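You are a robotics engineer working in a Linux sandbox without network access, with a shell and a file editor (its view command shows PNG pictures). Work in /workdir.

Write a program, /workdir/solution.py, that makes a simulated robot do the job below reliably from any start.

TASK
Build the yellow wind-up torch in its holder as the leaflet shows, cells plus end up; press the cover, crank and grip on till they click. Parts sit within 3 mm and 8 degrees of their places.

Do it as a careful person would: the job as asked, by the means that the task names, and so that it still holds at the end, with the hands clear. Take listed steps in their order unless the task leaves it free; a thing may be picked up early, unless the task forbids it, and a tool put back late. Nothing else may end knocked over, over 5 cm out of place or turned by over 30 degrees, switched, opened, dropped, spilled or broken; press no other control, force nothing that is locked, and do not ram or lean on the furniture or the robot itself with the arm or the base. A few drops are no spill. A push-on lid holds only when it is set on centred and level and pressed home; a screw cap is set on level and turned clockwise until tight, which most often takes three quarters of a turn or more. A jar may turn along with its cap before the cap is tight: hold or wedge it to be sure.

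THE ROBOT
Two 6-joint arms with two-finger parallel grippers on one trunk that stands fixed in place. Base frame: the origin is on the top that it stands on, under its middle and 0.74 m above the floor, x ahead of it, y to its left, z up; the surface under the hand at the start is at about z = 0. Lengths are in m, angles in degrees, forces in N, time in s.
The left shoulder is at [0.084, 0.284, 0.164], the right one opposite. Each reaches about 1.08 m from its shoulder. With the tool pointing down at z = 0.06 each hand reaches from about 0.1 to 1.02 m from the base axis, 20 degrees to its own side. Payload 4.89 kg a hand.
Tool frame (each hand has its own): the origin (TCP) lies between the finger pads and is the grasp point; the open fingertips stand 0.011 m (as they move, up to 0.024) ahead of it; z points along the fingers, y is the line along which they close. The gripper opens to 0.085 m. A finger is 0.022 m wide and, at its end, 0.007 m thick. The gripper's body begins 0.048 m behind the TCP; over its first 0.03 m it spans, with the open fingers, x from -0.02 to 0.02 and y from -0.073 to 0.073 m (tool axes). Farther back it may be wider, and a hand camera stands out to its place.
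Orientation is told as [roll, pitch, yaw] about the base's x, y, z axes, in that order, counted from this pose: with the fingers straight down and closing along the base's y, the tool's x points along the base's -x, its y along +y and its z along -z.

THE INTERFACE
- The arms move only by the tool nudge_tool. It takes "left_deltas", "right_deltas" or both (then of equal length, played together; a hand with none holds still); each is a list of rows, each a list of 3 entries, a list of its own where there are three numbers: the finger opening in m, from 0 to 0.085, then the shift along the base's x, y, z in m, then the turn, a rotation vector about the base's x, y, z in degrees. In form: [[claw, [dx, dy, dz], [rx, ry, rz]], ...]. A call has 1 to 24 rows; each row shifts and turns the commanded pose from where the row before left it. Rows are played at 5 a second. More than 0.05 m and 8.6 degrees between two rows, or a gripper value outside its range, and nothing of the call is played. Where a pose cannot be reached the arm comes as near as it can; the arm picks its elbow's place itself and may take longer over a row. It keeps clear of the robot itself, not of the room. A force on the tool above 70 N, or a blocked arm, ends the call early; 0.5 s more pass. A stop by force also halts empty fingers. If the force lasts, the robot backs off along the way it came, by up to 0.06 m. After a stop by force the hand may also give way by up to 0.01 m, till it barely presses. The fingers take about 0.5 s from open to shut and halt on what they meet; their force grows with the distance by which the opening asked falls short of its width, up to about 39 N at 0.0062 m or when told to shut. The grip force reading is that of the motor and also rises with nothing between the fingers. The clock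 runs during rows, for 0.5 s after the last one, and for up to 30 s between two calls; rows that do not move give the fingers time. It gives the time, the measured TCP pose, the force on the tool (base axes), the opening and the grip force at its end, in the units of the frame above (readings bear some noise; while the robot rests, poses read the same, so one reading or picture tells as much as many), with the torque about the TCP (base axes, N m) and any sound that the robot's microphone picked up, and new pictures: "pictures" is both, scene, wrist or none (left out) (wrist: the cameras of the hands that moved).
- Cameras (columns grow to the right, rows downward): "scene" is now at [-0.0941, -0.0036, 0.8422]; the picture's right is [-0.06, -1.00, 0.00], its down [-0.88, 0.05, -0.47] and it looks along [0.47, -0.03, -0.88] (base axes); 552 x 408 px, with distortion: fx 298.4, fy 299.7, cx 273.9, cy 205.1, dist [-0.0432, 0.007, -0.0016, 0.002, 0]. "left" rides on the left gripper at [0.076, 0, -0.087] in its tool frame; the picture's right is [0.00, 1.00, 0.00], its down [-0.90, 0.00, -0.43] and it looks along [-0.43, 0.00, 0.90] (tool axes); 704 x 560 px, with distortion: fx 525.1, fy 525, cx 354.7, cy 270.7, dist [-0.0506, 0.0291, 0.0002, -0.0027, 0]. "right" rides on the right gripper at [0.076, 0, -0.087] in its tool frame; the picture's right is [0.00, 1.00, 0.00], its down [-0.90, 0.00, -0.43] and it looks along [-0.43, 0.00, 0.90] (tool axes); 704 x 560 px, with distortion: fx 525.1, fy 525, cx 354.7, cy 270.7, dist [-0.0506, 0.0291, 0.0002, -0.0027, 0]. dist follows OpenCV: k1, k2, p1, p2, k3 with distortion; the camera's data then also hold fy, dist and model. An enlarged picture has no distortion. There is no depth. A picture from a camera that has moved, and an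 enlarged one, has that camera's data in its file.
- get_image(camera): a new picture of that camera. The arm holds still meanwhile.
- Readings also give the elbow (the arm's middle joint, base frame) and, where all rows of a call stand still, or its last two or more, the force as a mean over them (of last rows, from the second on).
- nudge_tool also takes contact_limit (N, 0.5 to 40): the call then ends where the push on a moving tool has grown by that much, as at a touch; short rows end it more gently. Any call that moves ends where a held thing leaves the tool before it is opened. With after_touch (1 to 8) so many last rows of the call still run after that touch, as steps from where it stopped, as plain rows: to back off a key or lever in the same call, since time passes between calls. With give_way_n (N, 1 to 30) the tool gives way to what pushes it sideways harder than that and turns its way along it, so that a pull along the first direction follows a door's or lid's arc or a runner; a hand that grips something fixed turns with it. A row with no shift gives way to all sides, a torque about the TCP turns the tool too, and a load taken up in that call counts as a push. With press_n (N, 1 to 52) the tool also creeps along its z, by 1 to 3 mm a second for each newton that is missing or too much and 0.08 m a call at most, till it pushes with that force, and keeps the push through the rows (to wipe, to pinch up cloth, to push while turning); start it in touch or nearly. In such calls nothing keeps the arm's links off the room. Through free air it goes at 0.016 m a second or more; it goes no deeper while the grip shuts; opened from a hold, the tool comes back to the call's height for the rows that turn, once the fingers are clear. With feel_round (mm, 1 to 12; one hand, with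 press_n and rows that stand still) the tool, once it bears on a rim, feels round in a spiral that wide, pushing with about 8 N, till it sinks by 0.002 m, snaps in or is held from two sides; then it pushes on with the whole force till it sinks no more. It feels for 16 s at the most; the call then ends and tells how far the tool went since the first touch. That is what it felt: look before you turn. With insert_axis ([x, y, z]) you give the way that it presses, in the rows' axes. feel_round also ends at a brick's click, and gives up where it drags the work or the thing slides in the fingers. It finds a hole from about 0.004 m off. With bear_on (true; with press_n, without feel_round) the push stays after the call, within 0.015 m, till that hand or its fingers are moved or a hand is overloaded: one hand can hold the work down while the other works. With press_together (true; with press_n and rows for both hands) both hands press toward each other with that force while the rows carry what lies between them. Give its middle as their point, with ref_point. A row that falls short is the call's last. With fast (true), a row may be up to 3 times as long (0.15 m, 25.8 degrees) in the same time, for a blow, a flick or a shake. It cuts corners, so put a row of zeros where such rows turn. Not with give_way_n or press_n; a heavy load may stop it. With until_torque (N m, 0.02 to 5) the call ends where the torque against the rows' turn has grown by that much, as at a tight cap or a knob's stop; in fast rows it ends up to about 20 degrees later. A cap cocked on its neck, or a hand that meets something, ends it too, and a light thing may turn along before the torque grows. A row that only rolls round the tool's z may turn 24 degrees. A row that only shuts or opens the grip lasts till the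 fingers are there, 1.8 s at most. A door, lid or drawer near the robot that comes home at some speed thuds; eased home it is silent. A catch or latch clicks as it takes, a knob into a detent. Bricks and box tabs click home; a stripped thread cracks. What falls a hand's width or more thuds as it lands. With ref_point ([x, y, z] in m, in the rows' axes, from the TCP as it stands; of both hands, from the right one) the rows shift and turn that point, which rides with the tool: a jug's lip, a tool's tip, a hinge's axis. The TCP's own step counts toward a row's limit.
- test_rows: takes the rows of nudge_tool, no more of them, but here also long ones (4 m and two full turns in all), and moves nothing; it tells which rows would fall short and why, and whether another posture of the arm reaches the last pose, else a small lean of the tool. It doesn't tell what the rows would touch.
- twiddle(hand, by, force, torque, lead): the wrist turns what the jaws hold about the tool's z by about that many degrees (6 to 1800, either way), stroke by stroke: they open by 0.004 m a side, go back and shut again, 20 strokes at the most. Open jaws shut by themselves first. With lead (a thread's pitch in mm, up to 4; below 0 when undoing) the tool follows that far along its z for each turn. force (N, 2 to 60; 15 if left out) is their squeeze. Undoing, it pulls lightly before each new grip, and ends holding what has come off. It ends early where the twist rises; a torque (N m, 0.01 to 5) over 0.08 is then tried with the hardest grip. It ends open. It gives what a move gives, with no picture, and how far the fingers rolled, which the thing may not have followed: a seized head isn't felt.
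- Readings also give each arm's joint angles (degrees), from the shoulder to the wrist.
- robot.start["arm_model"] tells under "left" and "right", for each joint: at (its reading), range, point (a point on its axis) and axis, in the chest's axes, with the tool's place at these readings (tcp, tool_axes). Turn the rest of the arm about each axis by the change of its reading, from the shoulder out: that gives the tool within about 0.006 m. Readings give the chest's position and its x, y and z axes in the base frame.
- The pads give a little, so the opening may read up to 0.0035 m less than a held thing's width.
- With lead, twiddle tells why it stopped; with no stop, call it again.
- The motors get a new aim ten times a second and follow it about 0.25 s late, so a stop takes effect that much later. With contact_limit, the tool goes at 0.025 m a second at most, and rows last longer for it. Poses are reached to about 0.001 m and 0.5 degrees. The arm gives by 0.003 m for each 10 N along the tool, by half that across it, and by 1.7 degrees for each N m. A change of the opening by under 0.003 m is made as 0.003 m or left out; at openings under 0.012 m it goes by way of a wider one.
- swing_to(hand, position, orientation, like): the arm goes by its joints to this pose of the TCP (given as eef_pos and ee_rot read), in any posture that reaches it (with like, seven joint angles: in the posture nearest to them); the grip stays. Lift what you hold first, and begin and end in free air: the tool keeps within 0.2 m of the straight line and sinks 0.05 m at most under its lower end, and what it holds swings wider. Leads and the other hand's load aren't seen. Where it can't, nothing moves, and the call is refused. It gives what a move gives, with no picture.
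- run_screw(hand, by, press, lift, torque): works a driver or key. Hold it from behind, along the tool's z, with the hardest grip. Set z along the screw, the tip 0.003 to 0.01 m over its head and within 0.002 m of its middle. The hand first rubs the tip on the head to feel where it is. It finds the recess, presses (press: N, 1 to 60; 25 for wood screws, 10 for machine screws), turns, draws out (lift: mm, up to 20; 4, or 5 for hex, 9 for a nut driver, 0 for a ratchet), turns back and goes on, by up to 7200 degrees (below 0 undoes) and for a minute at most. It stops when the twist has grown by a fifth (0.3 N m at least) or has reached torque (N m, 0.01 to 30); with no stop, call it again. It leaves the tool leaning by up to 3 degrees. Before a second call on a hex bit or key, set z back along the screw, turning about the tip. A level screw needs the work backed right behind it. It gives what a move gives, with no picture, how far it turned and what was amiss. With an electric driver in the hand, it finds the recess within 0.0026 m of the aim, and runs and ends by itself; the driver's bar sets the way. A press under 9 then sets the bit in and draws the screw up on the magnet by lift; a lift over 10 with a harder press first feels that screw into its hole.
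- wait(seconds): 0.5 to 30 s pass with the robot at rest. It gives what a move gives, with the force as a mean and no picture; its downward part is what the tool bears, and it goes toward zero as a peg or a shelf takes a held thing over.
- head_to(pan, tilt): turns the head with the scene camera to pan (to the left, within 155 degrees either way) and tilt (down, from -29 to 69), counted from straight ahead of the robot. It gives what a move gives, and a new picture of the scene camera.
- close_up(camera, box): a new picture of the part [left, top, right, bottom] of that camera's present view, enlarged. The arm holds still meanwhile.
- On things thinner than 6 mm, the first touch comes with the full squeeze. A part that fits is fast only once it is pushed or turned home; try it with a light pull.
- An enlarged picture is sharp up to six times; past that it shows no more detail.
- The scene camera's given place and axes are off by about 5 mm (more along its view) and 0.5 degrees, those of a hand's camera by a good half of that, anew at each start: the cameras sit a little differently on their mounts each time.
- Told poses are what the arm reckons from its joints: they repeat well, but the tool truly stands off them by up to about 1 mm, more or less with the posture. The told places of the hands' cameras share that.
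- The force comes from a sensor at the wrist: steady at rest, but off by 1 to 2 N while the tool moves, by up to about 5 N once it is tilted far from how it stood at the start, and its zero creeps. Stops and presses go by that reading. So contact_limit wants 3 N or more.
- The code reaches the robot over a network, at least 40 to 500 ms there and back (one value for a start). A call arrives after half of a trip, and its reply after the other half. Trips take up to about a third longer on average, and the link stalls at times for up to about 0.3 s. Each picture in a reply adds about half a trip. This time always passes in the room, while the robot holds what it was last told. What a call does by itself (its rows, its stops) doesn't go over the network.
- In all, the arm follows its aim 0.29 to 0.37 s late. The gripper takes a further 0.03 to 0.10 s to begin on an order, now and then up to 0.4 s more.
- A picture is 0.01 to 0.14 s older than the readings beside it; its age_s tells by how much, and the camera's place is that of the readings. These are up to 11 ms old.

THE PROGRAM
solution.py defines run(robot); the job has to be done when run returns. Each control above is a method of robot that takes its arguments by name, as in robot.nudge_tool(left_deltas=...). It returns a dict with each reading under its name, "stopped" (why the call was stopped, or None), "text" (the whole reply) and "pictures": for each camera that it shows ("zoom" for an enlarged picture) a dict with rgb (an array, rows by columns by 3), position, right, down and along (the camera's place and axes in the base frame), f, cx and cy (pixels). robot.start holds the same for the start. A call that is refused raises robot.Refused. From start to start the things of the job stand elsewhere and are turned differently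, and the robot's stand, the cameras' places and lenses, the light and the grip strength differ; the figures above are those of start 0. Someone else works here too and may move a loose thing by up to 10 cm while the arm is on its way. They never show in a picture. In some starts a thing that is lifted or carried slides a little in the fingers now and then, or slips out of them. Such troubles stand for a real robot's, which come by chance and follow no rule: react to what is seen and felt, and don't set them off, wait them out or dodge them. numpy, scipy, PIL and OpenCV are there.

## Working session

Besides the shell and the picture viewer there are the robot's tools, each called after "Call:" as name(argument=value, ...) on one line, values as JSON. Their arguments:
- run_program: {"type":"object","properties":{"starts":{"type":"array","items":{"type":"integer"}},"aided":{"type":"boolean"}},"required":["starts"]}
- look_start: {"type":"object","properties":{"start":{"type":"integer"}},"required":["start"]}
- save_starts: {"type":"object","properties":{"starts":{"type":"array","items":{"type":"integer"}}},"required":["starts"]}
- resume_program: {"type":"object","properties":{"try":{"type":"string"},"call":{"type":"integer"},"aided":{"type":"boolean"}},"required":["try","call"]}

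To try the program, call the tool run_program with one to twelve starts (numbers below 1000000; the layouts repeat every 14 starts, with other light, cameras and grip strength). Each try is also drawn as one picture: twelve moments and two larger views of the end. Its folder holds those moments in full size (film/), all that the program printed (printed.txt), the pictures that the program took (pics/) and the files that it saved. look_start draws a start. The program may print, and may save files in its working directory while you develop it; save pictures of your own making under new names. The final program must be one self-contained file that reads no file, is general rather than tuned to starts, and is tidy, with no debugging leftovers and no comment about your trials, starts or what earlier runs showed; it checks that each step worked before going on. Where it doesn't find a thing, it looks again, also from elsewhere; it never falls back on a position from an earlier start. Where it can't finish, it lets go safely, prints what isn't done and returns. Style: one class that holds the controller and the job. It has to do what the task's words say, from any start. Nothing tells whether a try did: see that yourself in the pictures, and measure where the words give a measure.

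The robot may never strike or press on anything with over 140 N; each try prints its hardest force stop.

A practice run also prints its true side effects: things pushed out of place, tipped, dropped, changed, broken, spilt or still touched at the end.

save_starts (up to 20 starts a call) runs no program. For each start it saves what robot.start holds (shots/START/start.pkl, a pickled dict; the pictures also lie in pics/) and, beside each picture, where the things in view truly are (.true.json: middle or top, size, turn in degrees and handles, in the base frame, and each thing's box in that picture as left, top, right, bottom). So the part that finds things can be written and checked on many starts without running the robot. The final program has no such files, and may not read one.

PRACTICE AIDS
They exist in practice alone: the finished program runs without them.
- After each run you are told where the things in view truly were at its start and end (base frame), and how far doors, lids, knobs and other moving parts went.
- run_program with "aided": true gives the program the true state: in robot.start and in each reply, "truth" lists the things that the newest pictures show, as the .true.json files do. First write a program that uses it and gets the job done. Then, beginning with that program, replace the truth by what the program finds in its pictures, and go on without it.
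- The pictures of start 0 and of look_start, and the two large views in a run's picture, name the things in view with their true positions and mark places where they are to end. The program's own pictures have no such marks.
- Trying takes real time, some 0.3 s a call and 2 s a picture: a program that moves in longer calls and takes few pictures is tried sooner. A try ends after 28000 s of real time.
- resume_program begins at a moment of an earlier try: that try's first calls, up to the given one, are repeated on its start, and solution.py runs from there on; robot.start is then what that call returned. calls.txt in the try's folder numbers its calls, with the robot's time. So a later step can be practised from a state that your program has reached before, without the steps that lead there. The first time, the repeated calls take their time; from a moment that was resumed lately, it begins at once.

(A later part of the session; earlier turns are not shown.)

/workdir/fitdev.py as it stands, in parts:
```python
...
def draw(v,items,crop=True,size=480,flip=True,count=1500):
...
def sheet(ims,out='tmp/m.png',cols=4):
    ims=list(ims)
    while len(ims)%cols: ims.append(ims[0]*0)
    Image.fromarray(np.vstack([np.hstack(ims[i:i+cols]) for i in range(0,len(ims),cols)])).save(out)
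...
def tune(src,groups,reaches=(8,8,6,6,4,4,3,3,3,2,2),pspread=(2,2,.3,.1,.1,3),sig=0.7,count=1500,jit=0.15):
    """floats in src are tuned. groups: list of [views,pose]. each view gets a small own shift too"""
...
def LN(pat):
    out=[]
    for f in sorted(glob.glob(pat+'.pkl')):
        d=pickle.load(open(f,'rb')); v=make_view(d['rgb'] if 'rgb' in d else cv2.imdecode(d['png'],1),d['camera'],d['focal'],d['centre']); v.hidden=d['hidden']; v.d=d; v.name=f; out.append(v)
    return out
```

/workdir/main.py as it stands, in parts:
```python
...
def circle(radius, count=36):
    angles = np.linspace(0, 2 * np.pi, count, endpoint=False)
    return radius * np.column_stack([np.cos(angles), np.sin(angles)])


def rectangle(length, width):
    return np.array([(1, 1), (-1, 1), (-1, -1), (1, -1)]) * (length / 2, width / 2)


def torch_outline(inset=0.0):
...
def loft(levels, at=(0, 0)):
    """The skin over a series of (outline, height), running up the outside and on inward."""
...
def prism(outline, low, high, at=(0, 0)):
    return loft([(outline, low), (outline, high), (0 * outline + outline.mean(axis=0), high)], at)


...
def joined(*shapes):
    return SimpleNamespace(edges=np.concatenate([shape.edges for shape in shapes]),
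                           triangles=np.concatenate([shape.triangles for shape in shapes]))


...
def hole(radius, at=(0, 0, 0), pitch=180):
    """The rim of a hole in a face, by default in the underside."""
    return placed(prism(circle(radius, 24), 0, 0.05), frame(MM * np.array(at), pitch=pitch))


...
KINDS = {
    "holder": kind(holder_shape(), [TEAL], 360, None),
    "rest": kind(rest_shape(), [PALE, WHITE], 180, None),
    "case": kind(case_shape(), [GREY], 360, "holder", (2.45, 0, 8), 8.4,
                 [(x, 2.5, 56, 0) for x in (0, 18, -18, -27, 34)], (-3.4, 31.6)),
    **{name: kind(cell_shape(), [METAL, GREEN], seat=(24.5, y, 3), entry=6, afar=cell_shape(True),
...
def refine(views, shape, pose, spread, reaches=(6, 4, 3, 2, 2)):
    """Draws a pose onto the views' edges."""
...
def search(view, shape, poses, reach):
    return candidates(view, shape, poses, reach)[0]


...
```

View /workdir/tmp/m.png

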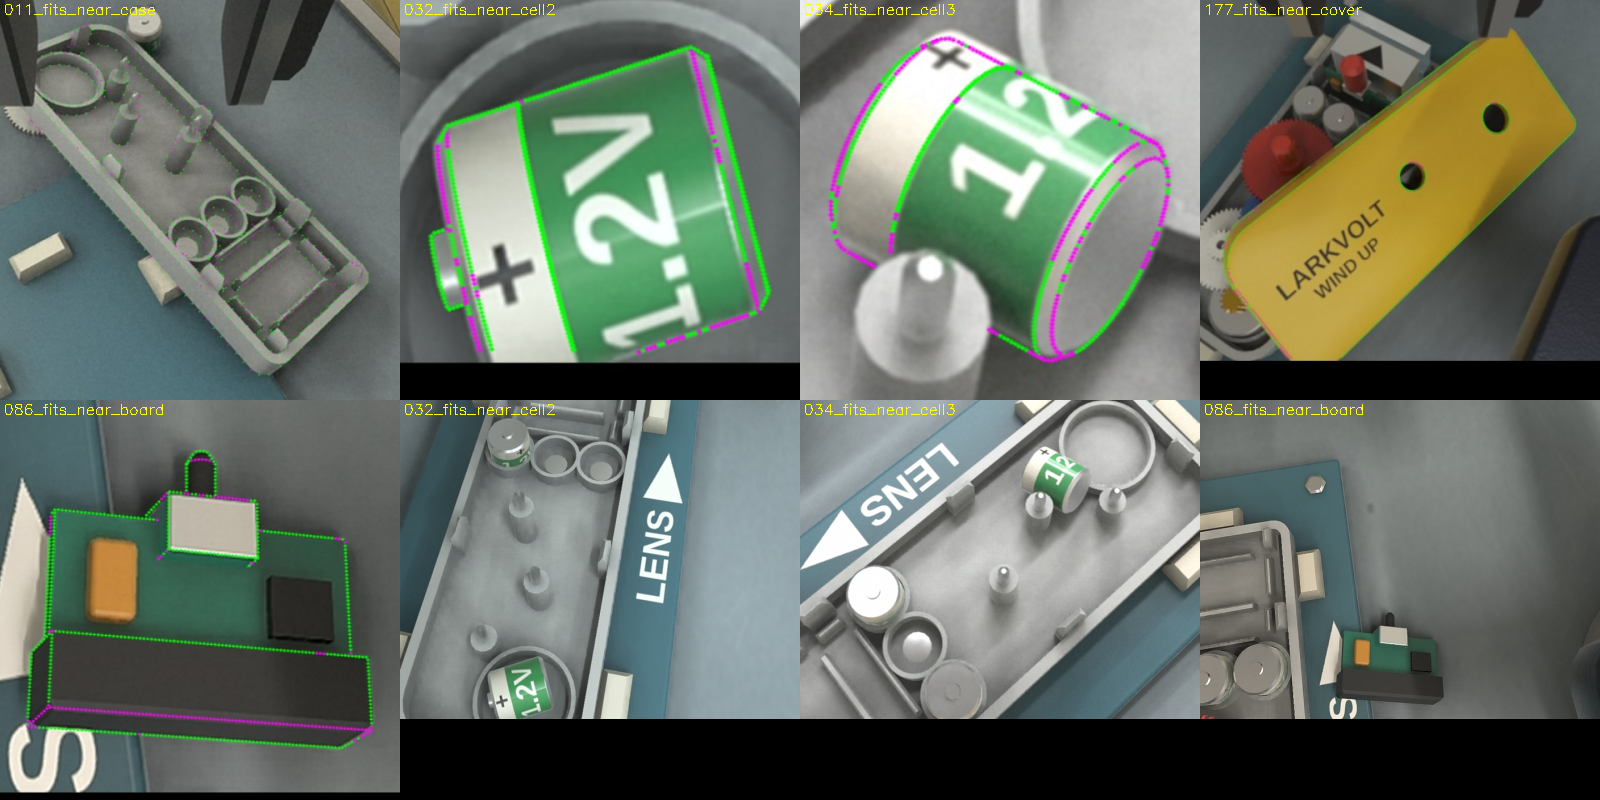

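```bash
cd /workdir && cat fitdev.py hd.py && cat src/40_vision.py
```

```text
import re,sys,glob,pickle,time
exec(open('/workdir/main.py').read())
np.set_printoptions(precision=3,suppress=True,linewidth=200)
from PIL import Image
def view_of(d,x=None):
    A=np.array([d['right'],d['down'],d['along']],float); U,_,V=np.linalg.svd(A); A=U@V; p=np.array(d['position'],float)
    if x is not None: p=p+A.T@x[:3]; A=Rotation.from_rotvec(x[3:6]).as_matrix()@A
    T=np.eye(4); T[:3,:3]=A.T; T[:3,3]=p; rgb=d['rgb']
    if 'dist' in d and np.any(d['dist']):
        K=np.array([[d['f'],0,d['cx']],[0,d.get('fy',d['f']),d['cy']],[0,0,1.]]); K2=K.copy(); K2[1,1]=d['f']
        rgb=cv2.undistort(rgb,K,np.array(d['dist'],float),None,K2)
    return make_view(rgb,T,d['f'],(d['cx'],d['cy']))
def LV(pat):
    out=[]
    for f in sorted(glob.glob(pat)):
        xf=f.rsplit('/',1)[0]+'/x.npy'
        v=view_of(pickle.load(open(f,'rb')),np.load(xf) if glob.glob(xf) else None); v.name=f; out.append(v)
    return out
def draw(v,items,crop=True,size=480,flip=True,count=1500):
    im=v.rgb.copy(); allp=[]
    k=2; im=cv2.resize(im,None,fx=k,fy=k,interpolation=cv2.INTER_CUBIC)
    for shape,pose in items:
        m=edge_marks(v,shape,pose,count)
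        if not len(m.points): continue
        f=edge_offsets(v,m,pose,3); px=(project(v,f.points)+.5)*k-.5; allp.append(px)
        for p,o,c in zip(px,f.offsets,f.clarity):
            cv2.circle(im,(int(p[0]*16),int(p[1]*16)),16,(0,255,0) if abs(o)<1.2 and c>.3 else (255,0,255),-1,cv2.LINE_AA,4)
    if crop and allp:
        P=np.vstack(allp); c=(P.min(0)+P.max(0))/2; h=(P.max(0)-P.min(0)).max()/2*1.12+8
    else: c=np.array(im.shape[1::-1])/2; h=c.max()
    s=size/(2*h); im=cv2.GaussianBlur(im,(0,0),max(.01,.4/s)) if s<.8 else im
    im=cv2.warpAffine(im,np.array([[s,0,size/2-s*c[0]],[0,s,size/2-s*c[1]]]),(size,size),flags=cv2.INTER_LINEAR)
    return np.ascontiguousarray(im[::-1,::-1]) if flip else im
def sheet(ims,out='tmp/m.png',cols=4):
    ims=list(ims)
    while len(ims)%cols: ims.append(ims[0]*0)
    Image.fromarray(np.vstack([np.hstack(ims[i:i+cols]) for i in range(0,len(ims),cols)])).save(out)
NUM=re.compile(r'(?<![\w.])(\d+\.\d+)(?![\w.])')
def tune(src,groups,reaches=(8,8,6,6,4,4,3,3,3,2,2),pspread=(2,2,.3,.1,.1,3),sig=0.7,count=1500,jit=0.15):
    """floats in src are tuned. groups: list of [views,pose]. each view gets a small own shift too"""
    names=NUM.findall(src); p0=np.array([float(n) for n in names]); p=p0.copy(); n=len(p)
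    def text(p,fmt='%r'):
        it=iter(p); return NUM.sub(lambda m:(fmt%float(next(it))),src)
    def build(p): return eval(text(p,'(%r)'),globals())
    sc=np.array(pspread,float)*np.repeat([MM,np.pi/180],3); nv=sum(len(g[0]) for g in groups)
    N=n+6*len(groups)+2*nv; tot=np.zeros(N)
    for reach in reaches:
        S=build(p); D=[(build(p+np.eye(n)[i]*.01).edges[:,:2]-S.edges[:,:2])/.01 for i in range(n)]
        H=np.eye(N)*5; b=-5*tot; iv=0
        for gi,(vs,T) in enumerate(groups):
            for v in vs:
                m=edge_marks(v,S,T,count)
                if len(m.points):
                    f=edge_offsets(v,m,T,reach); J=np.zeros((len(m.points),N)); g=f.gain@T[:3,:3]
                    for i in range(n): d=D[i][m.index]; J[:,i]=((d[:,0]+m.share[:,None]*(d[:,1]-d[:,0]))*g).sum(1)*sig
                    J[:,n+6*gi:n+6*gi+6]=twist_gain(f,T)*sc
                    k=n+6*len(groups)+2*iv; J[:,k:k+2]=-(f.gain@v.camera[:3,:2])*jit*MM*0.2
                    H+=J.T@(J*f.weights[:,None]); b+=J.T@(f.offsets*f.weights)
                iv+=1
        st=np.linalg.solve(H,b); tot+=st; p=p+st[:n]*sig; iv=0
        for gi,g in enumerate(groups):
            g[1]=twisted(g[1],st[n+6*gi:n+6*gi+6]*sc)
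            for v in g[0]:
                k=n+6*len(groups)+2*iv; v.camera=twisted(v.camera,np.r_[st[k:k+2]*jit*MM*0.2,0,0,0,0]); iv+=1
    S=build(p); print(text(p,'%.2f'))
    for vs,T in groups: print('  at',T[:3,3]*1000,'yaw %.2f tilt %.2f'%(yaw_of(T),tilt_of(T)),'support',np.array([support([v],S,T) for v in vs]))
    return S
A='runs/007_start4/v/'; B='runs/008_start10/v/'
def start(src,vs,pos,yaws=(0,),reach=.006):
    S=eval(src,globals()); T,s=search(vs[0],S,[frame(pos,y) for y in yaws],reach)
    T=refine(vs[:1],S,T,(2,2,0,0,0,3)); T=refine(vs,S,T,(2,2,.3,0,0,3),(12,8,6,4))
    return [vs,T]
def start(src,vs,pos,yaws=(0,),reach=.004):
    S=eval(src,globals()); T,s=search(vs[0],S,[frame(pos,y) for y in yaws],reach)
    T,s=search(vs[0],S,[frame(T[:3,3],y) for y in yaws],.0015)
    T=refine(vs[:1],S,T,(2,2,0,0,0,3),(3,2)); T=refine(vs,S,T,(2,2,.3,0,0,3),(8,6,4))
    return [vs,T]
ims=[]
def job(src,specs,show=2,jit=.3,**kw):
    g=[start(src,sum([LV(q) for q in p.split()],[]),pos,yaws) for p,pos,yaws in specs]
    S=tune(src,g,jit=jit,**kw)
    l=[(v,T) for vs,T in g for v in vs]
    for v,T in l[:show]: ims.append(draw(v,[(S,T)],size=480,count=900))
def spin(shape,a): return placed(shape,frame(yaw=a))
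def LN(pat):
    out=[]
    for f in sorted(glob.glob(pat+'.pkl')):
        d=pickle.load(open(f,'rb')); v=make_view(d['rgb'] if 'rgb' in d else cv2.imdecode(d['png'],1),d['camera'],d['focal'],d['centre']); v.hidden=d['hidden']; v.d=d; v.name=f; out.append(v)
    return out
import sys; sys.path.insert(0,'/workdir')
from dv import *
import dv,fitdev
def LS(f):
    if ':' in f: r,n=f.split(':'); f=glob.glob(f'/workdir/runs/{r}/v/{int(n):03d}_*.set')[0]
    d=pickle.load(open(f,'rb')); vs=[]
    for q in d['views']:
        v=make_view(cv2.imdecode(q['png'],1),q['camera'],q['focal'],q['centre']); v.hidden=[np.float64(h) for h in q['hidden']]; vs.append(v)
    d['views']=vs; d['f']=f; d=SimpleNamespace(**d); d.entry=KINDS[d.name]
    d.known={k:p for k,p in d.poses.items() if k!=d.name}
    d.others=cKDTree(np.vstack([apply(p,KINDS[k].cloud) for k,p in d.known.items()])); d.loose=[k for k in d.known if k not in ['holder',*d.built]]
    return d
def raw(v,S=480):
    im=v.rgb[::-1,::-1]; h,w=im.shape[:2]; k=S/max(h,w); im=cv2.resize(np.ascontiguousarray(im),(int(w*k),int(h*k)),interpolation=cv2.INTER_AREA)
    return np.pad(im,((0,S-im.shape[0]),(0,S-im.shape[1]),(0,0)))
if __name__=='__main__':
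    ims=[]
    for a in sys.argv[1:]:
        d=LS(a); ims+=[raw(v) for v in d.views]+[np.zeros((480,480,3),np.uint8)]*(3-len(d.views))
    sheet(ims,cols=3)


# Fitting shapes to pictures by their edges. A spread tells how freely a pose may shift along and turn about
# the base's axes (mm, then degrees).

LEVEL, FREE = (2, 2, 0.05, 0.02, 0.02, 2), (3, 3, 3, 5, 5, 3)
UPRIGHT = 15
DIRECTIONS = 12


def make_view(rgb, camera, focal, centre):
    """A picture without distortion, with its camera's pose and its colour gradients."""
    image = cv2.GaussianBlur(np.sqrt(rgb.astype(np.float32) + 4), (0, 0), 0.9)
    image *= 10 / np.median(image)
    slopes = [cv2.Sobel(image, cv2.CV_32F, dx, 1 - dx, scale=1 / 8) for dx in (1, 0)]
    return SimpleNamespace(rgb=rgb, camera=camera, focal=focal, centre=np.array(centre), slopes=slopes, hidden=[],
                           faint=max(0.03, 2.5 * float(np.median(np.linalg.norm(slopes[0], axis=2)))))


def reduced(view, factor):
    rgb = cv2.resize(view.rgb, None, fx=1 / factor, fy=1 / factor, interpolation=cv2.INTER_AREA)
    result = make_view(rgb, view.camera, view.focal / factor, (view.centre + 0.5) / factor - 0.5)
    result.hidden = view.hidden
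    return result


def project(view, points):
    local = apply(inverse(view.camera), points)
    return local[..., :2] / np.maximum(local[..., 2:], MM) * view.focal + view.centre


def back_project(view, pixel, height):
    ray = view.camera[:3, :3] @ np.append((pixel - view.centre) / view.focal, 1)
    return view.camera[:3, 3] + ray * (height - view.camera[2, 3]) / ray[2]


def pixel_size(view, point):
    return np.linalg.norm(point - view.camera[:3, 3]) / view.focal


def in_picture(view, pixels):
    return ((pixels > 3) & (pixels < np.array(view.rgb.shape[1::-1]) - 4)).all(axis=-1)


def sample(image, pixels):
    pixels = np.asarray(pixels, np.float32)
    return cv2.remap(image, pixels[..., 0], pixels[..., 1], cv2.INTER_LINEAR, borderMode=cv2.BORDER_CONSTANT)


def unhidden(eye, points, triangles):
    """Tells for each point whether no triangle lies between it and the eye."""
    corners, result = triangles - eye, [np.zeros(0, bool)]
    sides = np.cross(np.roll(corners, -1, axis=1), np.roll(corners, -2, axis=1))
    volumes = (sides[:, 0] * corners[:, 0]).sum(axis=1)
    solid = np.abs(volumes) > 1e-13
    sides, bearings = (sides[solid] / volumes[solid, None, None]).transpose(1, 0, 2), unit(corners[solid])
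    middles = unit(bearings.sum(axis=1))
    widths = np.linalg.norm(bearings - middles[:, None], axis=2).max(axis=1)
    for first in range(0, len(points), 128):
        rays = points[first:first + 128] - eye
        middle = unit(rays.mean(axis=0))
        near = np.linalg.norm(middles - middle, axis=1) < widths + np.linalg.norm(unit(rays) - middle, axis=1).max()
        u, v, w = sides[:, near] @ rays.T
        behind = u + v + w > 1 + 0.3 * MM / np.linalg.norm(rays, axis=1)
        result.append(~((np.minimum(np.minimum(u, v), w) >= 0) & behind).any(axis=0))
    return np.concatenate(result)


def edge_marks(view, shape, pose, count=500):
    """Points, in the shape's frame, along the creases and outlines that the view should show."""
    eye = apply(inverse(pose), view.camera[:3, 3])
    start, end, first, second = np.moveaxis(shape.edges, 1, 0)
    facing = [((eye - start) * normal).sum(axis=1) > 0 for normal in (first, second)]
    outline = facing[0] != facing[1]
    index = np.flatnonzero(outline | (facing[0] & ((first * second).sum(axis=1) < 0.87)))
    ends = project(view, apply(pose, shape.edges[index, :2]))
    lengths = np.linalg.norm(ends[:, 1] - ends[:, 0], axis=1)
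    near = (ends.max(axis=1) > 0).all(axis=1) & (ends.min(axis=1) < view.rgb.shape[1::-1]).all(axis=1)
    sums = np.cumsum(np.append(0, lengths * near))
    spacing = max(sums[-1] / count, 1.5)
    spots = np.arange(0.5, sums[-1], spacing)
    which = np.searchsorted(sums, spots) - 1
    index, share = index[which], (spots - sums[which]) / lengths[which]
    points = start[index] + share[:, None] * (end - start)[index]
    tangents = unit(ends[which, 1] - ends[which, 0])
    triangles = np.concatenate([shape.triangles, *(apply(inverse(pose), other) for other in view.hidden)])
    seen = in_picture(view, project(view, apply(pose, points))) & unhidden(eye, points, triangles)
    return SimpleNamespace(points=points[seen], normals=tangents[seen, ::-1] * (1, -1), index=index[seen],
                           share=share[seen], weights=np.where(outline[index[seen]], 1.0, 0.6), spacing=spacing)


def edge_strength(slopes, normals):
    """How strongly the picture changes along the normals, and not across them."""
    x, y = normals[..., :1], normals[..., 1:]
    return np.maximum(np.linalg.norm(slopes[0] * x + slopes[1] * y, axis=-1)
                      - np.linalg.norm(slopes[1] * x - slopes[0] * y, axis=-1), 0)


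def edge_offsets(view, marks, pose, reach):
    """For each mark the way in pixels to the likeliest edge, its weight, and the pixels per metre of shift."""
    points = apply(pose, marks.points)
    pixels = project(view, points)
    steps = np.arange(-reach - 1, reach + 2)
    spots = pixels[:, None] + steps[:, None] * marks.normals[:, None]
    strength = edge_strength([sample(slope, spots) for slope in view.slopes], marks.normals[:, None])
    before, middle, after = strength[:, :-2], strength[:, 1:-1], strength[:, 2:]
    clarity = middle ** 2 / (middle ** 2 + (2 * view.faint) ** 2) * ((middle > before) & (middle >= after))
    best = np.arange(len(points)), (clarity * np.exp(-(steps[1:-1] / reach) ** 2)).argmax(axis=1)
    bend = np.minimum(before[best] - 2 * middle[best] + after[best], -1e-9)
    offsets = steps[1:-1][best[1]] + np.clip(0.5 * (before[best] - after[best]) / bend, -0.5, 0.5)
    depth = (points - view.camera[:3, 3]) @ view.camera[:3, 2]
    gain = np.column_stack([marks.normals * view.focal, -((pixels - view.centre) * marks.normals).sum(axis=1)])
    weights = marks.weights * clarity[best] / (1 + (offsets / (0.4 * reach)) ** 2) ** 2
    return SimpleNamespace(points=points, offsets=offsets, weights=weights, clarity=clarity[best],
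                           gain=gain @ view.camera[:3, :3].T / depth[:, None])


def twisted(pose, twist):
    """A pose after a shift and a turn (radians) about its origin."""
    result = moved(pose, twist[:3])
    result[:3, :3] = Rotation.from_rotvec(twist[3:]).as_matrix() @ pose[:3, :3]
    return result


def twist_gain(found, pose):
    return np.hstack([found.gain, np.cross(found.points - pose[:3, 3], found.gain)])


def support(views, shape, pose):
    """The share of a shape's visible edges that the views bear out."""
    hits = total = 1e-9
    for view in views:
        marks = edge_marks(view, shape, pose)
        if len(marks.points):
            found = edge_offsets(view, marks, pose, 3)
            hits += marks.weights @ (found.clarity * np.exp(-(found.offsets / 1.5) ** 2))
            total += marks.weights.sum()
    return hits / max(total, 20)


def refine(views, shape, pose, spread, reaches=(6, 4, 3, 2, 2)):
    """Draws a pose onto the views' edges."""
    scale = np.array(spread, float) * np.repeat([MM, np.pi / 180], 3)
    total = np.zeros(6)
    for round_, reach in enumerate(np.repeat(reaches, 2)):
        if round_ % 4 == 0:
            marks = [edge_marks(view, shape, pose) for view in views]
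        matrix, vector = 40 * np.eye(6), -40 * total
        for view, mark in zip(views, marks):
            if len(mark.points):
                found = edge_offsets(view, mark, pose, reach)
                gain = twist_gain(found, pose) * scale
                matrix += gain.T @ (gain * found.weights[:, None])
                vector += gain.T @ (found.offsets * found.weights)
        step = np.linalg.solve(matrix, vector)
        total += step
        pose = twisted(pose, step * scale)
    return pose


def map_cells(pixels, normals):
    """The direction, row and column under which the edge maps hold some edges."""
    directions = np.rint(np.arctan2(normals[:, 1], normals[:, 0]) / np.pi * DIRECTIONS).astype(int) % DIRECTIONS
    return (directions, *np.rint(pixels).astype(int).T[::-1])


def edge_maps(view):
    if not hasattr(view, "maps"):
        maps = []
        for normal in circle(1, 2 * DIRECTIONS)[:DIRECTIONS].astype(np.float32):
            strength = edge_strength(view.slopes, normal)
            clarity = strength ** 2 / (strength ** 2 + (2 * view.faint) ** 2)
            maps.append(clarity * strength / (cv2.dilate(strength, np.ones((3, 3))) + 1e-6))
        view.maps = np.array(maps)
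    return view.maps


def candidates(view, shape, poses, reach, peaks=1):
    """Shifts some poses level by up to reach (m) to where they suit the view; gives (pose, score), the best first."""
    size = pixel_size(view, poses[0][:3, 3])
    if reach / size > 45:
        return candidates(reduced(view, 2), shape, poses, reach, peaks)
    span = int(np.ceil(reach / size))
    maps = np.pad(edge_maps(view), ((0, 0), (span, span), (span, span)), constant_values=0.1)
    fits, away = [(poses[0], 0.0)], 0.02 * np.linspace(-1, 1, 2 * span + 1) ** 2
    for pose in poses:
        marks = edge_marks(view, shape, pose, 300)
        if len(marks.points) < 20:
            continue
        points = apply(pose, marks.points)
        scores = sum(weight * maps[k, v:v + 2 * span + 1, u:u + 2 * span + 1]
                     for k, v, u, weight in zip(*map_cells(project(view, points), marks.normals), marks.weights))
        scores = cv2.GaussianBlur(scores, (0, 0), 0.7) / marks.weights.sum() - away - away[:, None]
        middle = points.mean(axis=0)
        for peak in summits(scores, 5)[:peaks]:
            spot = back_project(view, project(view, middle) + peak[::-1] - span, middle[2])
            fits.append((moved(pose, spot - middle), scores[tuple(peak)]))
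    return sorted(fits, key=lambda fit: -fit[1])


def summits(values, width):
    """The indices at which an array is highest within a width, the highest first."""
    peaks = np.argwhere(values == ndimage.maximum_filter(values, width))
    return peaks[np.argsort(-values[tuple(peaks.T)])]


def search(view, shape, poses, reach):
    return candidates(view, shape, poses, reach)[0]


def distinct(entry, fits, count, gap):
    """The first few poses of some fits that differ by more than a gap."""
    points, poses = corners_of(entry) * (1 if entry.period else UP), []
    for pose, _ in fits:
        if len(poses) < count and all(np.abs(apply(pose, points) - apply(other, points)).max() > gap for other in poses):
            poses.append(pose)
    return poses


def coarsened(view, pose, size):
    """The view with pixels that span about size (mm) at a pose."""
    factor = size * MM / pixel_size(view, pose[:3, 3])
    return reduced(view, factor) if factor > 1.2 else view


def turned(pose, yaws):
    return [pose @ frame(yaw=yaw) for yaw in yaws]


def corners_of(entry, margin=0.0):
    extra = np.array([margin, margin, 0])
    return np.array(list(itertools.product(*zip(entry.low - extra, entry.high + extra))))


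def turns_of(entry, limit, spacing=1.5 * MM):
    """Yaws within a limit, so close together that the thing's ends move by about the spacing."""
    if not entry.period:
        return [0.0]
    step = np.degrees(spacing / np.abs(corners_of(entry)[:, :2]).max())
    return step * np.arange(-round(limit / step), round(limit / step) + 1)


def is_close(view, pose):
    return pixel_size(view, pose[:3, 3]) < 0.3 * MM


def settle(view, entry, pose, spread):
    """From a pose that is right to a millimetre or so to the exact one, and how well that fits."""
    medium = coarsened(view, pose, 0.22)
    shape, teeth = (entry.shape, entry.teeth) if is_close(view, pose) else (entry.afar, 0)
    spread = np.array(spread) * (1, 1, 1, 1, 1, bool(entry.period or teeth or tilt_of(pose) > UPRIGHT))
    pose = search(medium, shape, turned(pose, np.arange(-3, 3) * 60 / teeth if teeth else [0]), 1.5 * MM)[0]
    pose = refine([medium], shape, pose, spread, (3,) if teeth else (5, 4, 3))
    pose = search(view, shape, [pose], 0.5 * MM)[0]
    pose = refine([view], shape, pose, spread, (4, 3, 2, 2))
    return pose, support([medium], shape, pose)


def match(view, entry, pose, reach, turn, spread=LEVEL):
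    """Finds a thing within reach (m) and turn (degrees) of a pose; gives its pose and how well that fits."""
    poses = [twisted(pose, np.append(np.zeros(5), np.radians(yaw))) for yaw in turns_of(entry, turn)]
    close = is_close(view, pose)
    fits = candidates(coarsened(view, pose, 0.5), entry.rough if close else entry.afar, poses, reach, 3)
    fits = [fit for fit in fits if fit[1] >= 0.8 * fits[0][1]]
    return max((settle(view, entry, pose, spread) for pose in distinct(entry, fits, 3 if close else 1, 1.5 * MM)),
               key=lambda fit: fit[1])


def fit_mount(mount, pads, sightings):
    """The camera's mount and the holder's level pose that best suit what the camera saw: the pose of the
    finger pads in its own frame, and pairs of the hand's pose and the holder's pose in its own frame."""
    first = sightings[0][0] @ mount @ sightings[0][1]

    def poses(values):
        return (twisted(mount, values[:6] * np.repeat([3 * MM, 0.007], 3)),
                frame((*(first[:2, 3] + values[6:8] * MM), 0), yaw_of(first) + values[8]))

    def misfit(values):
        trial, holder = poses(values)
        errors = [values[:6], np.hstack(difference(trial @ pads, np.eye(4))) / (0.3 * MM, 0.1 * MM, 0.7 * MM, 1, 1, 0.3)]
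        errors += [np.hstack(difference(hand @ trial @ seen, holder)) / np.repeat([0.3 * MM, 0.4], 3)
                   for hand, seen in sightings]
        return np.concatenate(errors)

    return poses(least_squares(misfit, np.zeros(9), loss="soft_l1", f_scale=2).x)


def camera_of(picture):
    camera = frame(picture["position"])
    camera[:3, :3] = Rotation.from_matrix(np.transpose([picture[k] for k in ("right", "down", "along")])).as_matrix()
    return camera


def enlarge(robot, name, lens, camera, points):
    """An enlarged view that holds some points, as far as the camera sees them."""
    size = np.array(lens["rgb"].shape[1::-1])
    pixels = project(SimpleNamespace(camera=camera, focal=lens["f"], centre=np.array([lens["cx"], lens["cy"]])), points)
    low, high = np.clip(pixels.min(axis=0), 0, size), np.clip(pixels.max(axis=0), 0, size)
    half = size / 2 * np.clip(((high - low + 8) / size).max(), 1 / (6 if name == "scene" else 3.5), 1)
    middle = np.clip((low + high) / 2, half, size - half)
    picture = robot.close_up(camera=name, box=[int(v) for v in (*(middle - half), *(middle + half))])["pictures"]["zoom"]
    return make_view(picture["rgb"], camera, picture["f"], (picture["cx"], picture["cy"]))
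```

```bash
cd /workdir && cat > tmp/c9.py <<'E'
import sys; sys.path.insert(0,'/workdir')
from dv import *
import fitdev
src="""joined(loft([(0*torch_outline(),24.0),(torch_outline(3.0),24.0),(torch_outline(3.0),0),(torch_outline(), 0), (torch_outline(), 24), (torch_outline(1), 27), (0 * torch_outline(), 27)], (-3/10, 0)),
   prism(circle(52/10), 27, 2705/100, (-315/100, 41/10)), prism(circle(615/100), 27, 2705/100, (3975/100, 0)), hole(52/10,(-315/100, 41/10,24.0)), hole(615/100,(3975/100, 0,24.0)),
   SimpleNamespace(edges=loft([(rectangle(3,34.0)[::-1],0),(rectangle(3,34.0)[::-1],18.0),(0*rectangle(3,34),18.0)],(707/10,0)).edges,triangles=np.zeros((0,3,3))))"""
G=[]
T0=None
for n in (155,156,138,142,146):
    v=LN(f'runs/031_start73/v/{n}_*')[0]
    if T0 is None: T0=v.d['pose']
    T=refine([v],KINDS['cover'].shape,search(v,KINDS['cover'].shape,[T0],.003)[0],(1,1,.1,.1,.1,1)); G.append([[v],T])
S=tune(src,G,reaches=(14,14,10,10,8,8,6,6,4,4,3,3,2),sig=1.5)
sheet([draw(vs[0],[(S,T)],size=500,count=1500) for vs,T in G[:3]],cols=3)
E
python tmp/c9.py
```

```text
joined(loft([(0*torch_outline(),24.00),(torch_outline(3.02),24.00),(torch_outline(3.11),0),(torch_outline(), 0), (torch_outline(), 24), (torch_outline(1), 27), (0 * torch_outline(), 27)], (-3/10, 0)),
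   prism(circle(52/10), 27, 2705/100, (-315/100, 41/10)), prism(circle(615/100), 27, 2705/100, (3975/100, 0)), hole(52/10,(-315/100, 41/10,24.21)), hole(615/100,(3975/100, 0,24.18)),
   SimpleNamespace(edges=loft([(rectangle(3,35.05)[::-1],0),(rectangle(3,35.26)[::-1],17.17),(0*rectangle(3,34),17.88)],(707/10,0)).edges,triangles=np.zeros((0,3,3))))
  at [ 271.078 -122.621   27.104] yaw -120.27 tilt 179.78 support [0.788]
  at [ 271.005 -122.83    27.17 ] yaw -120.07 tilt 179.78 support [0.735]
  at [ 271.308 -123.01    27.231] yaw -120.08 tilt 179.82 support [0.831]
  at [ 271.287 -123.197   27.211] yaw -120.06 tilt 179.83 support [0.781]
  at [ 271.269 -122.546   27.176] yaw -120.08 tilt 179.79 support [0.812]
```

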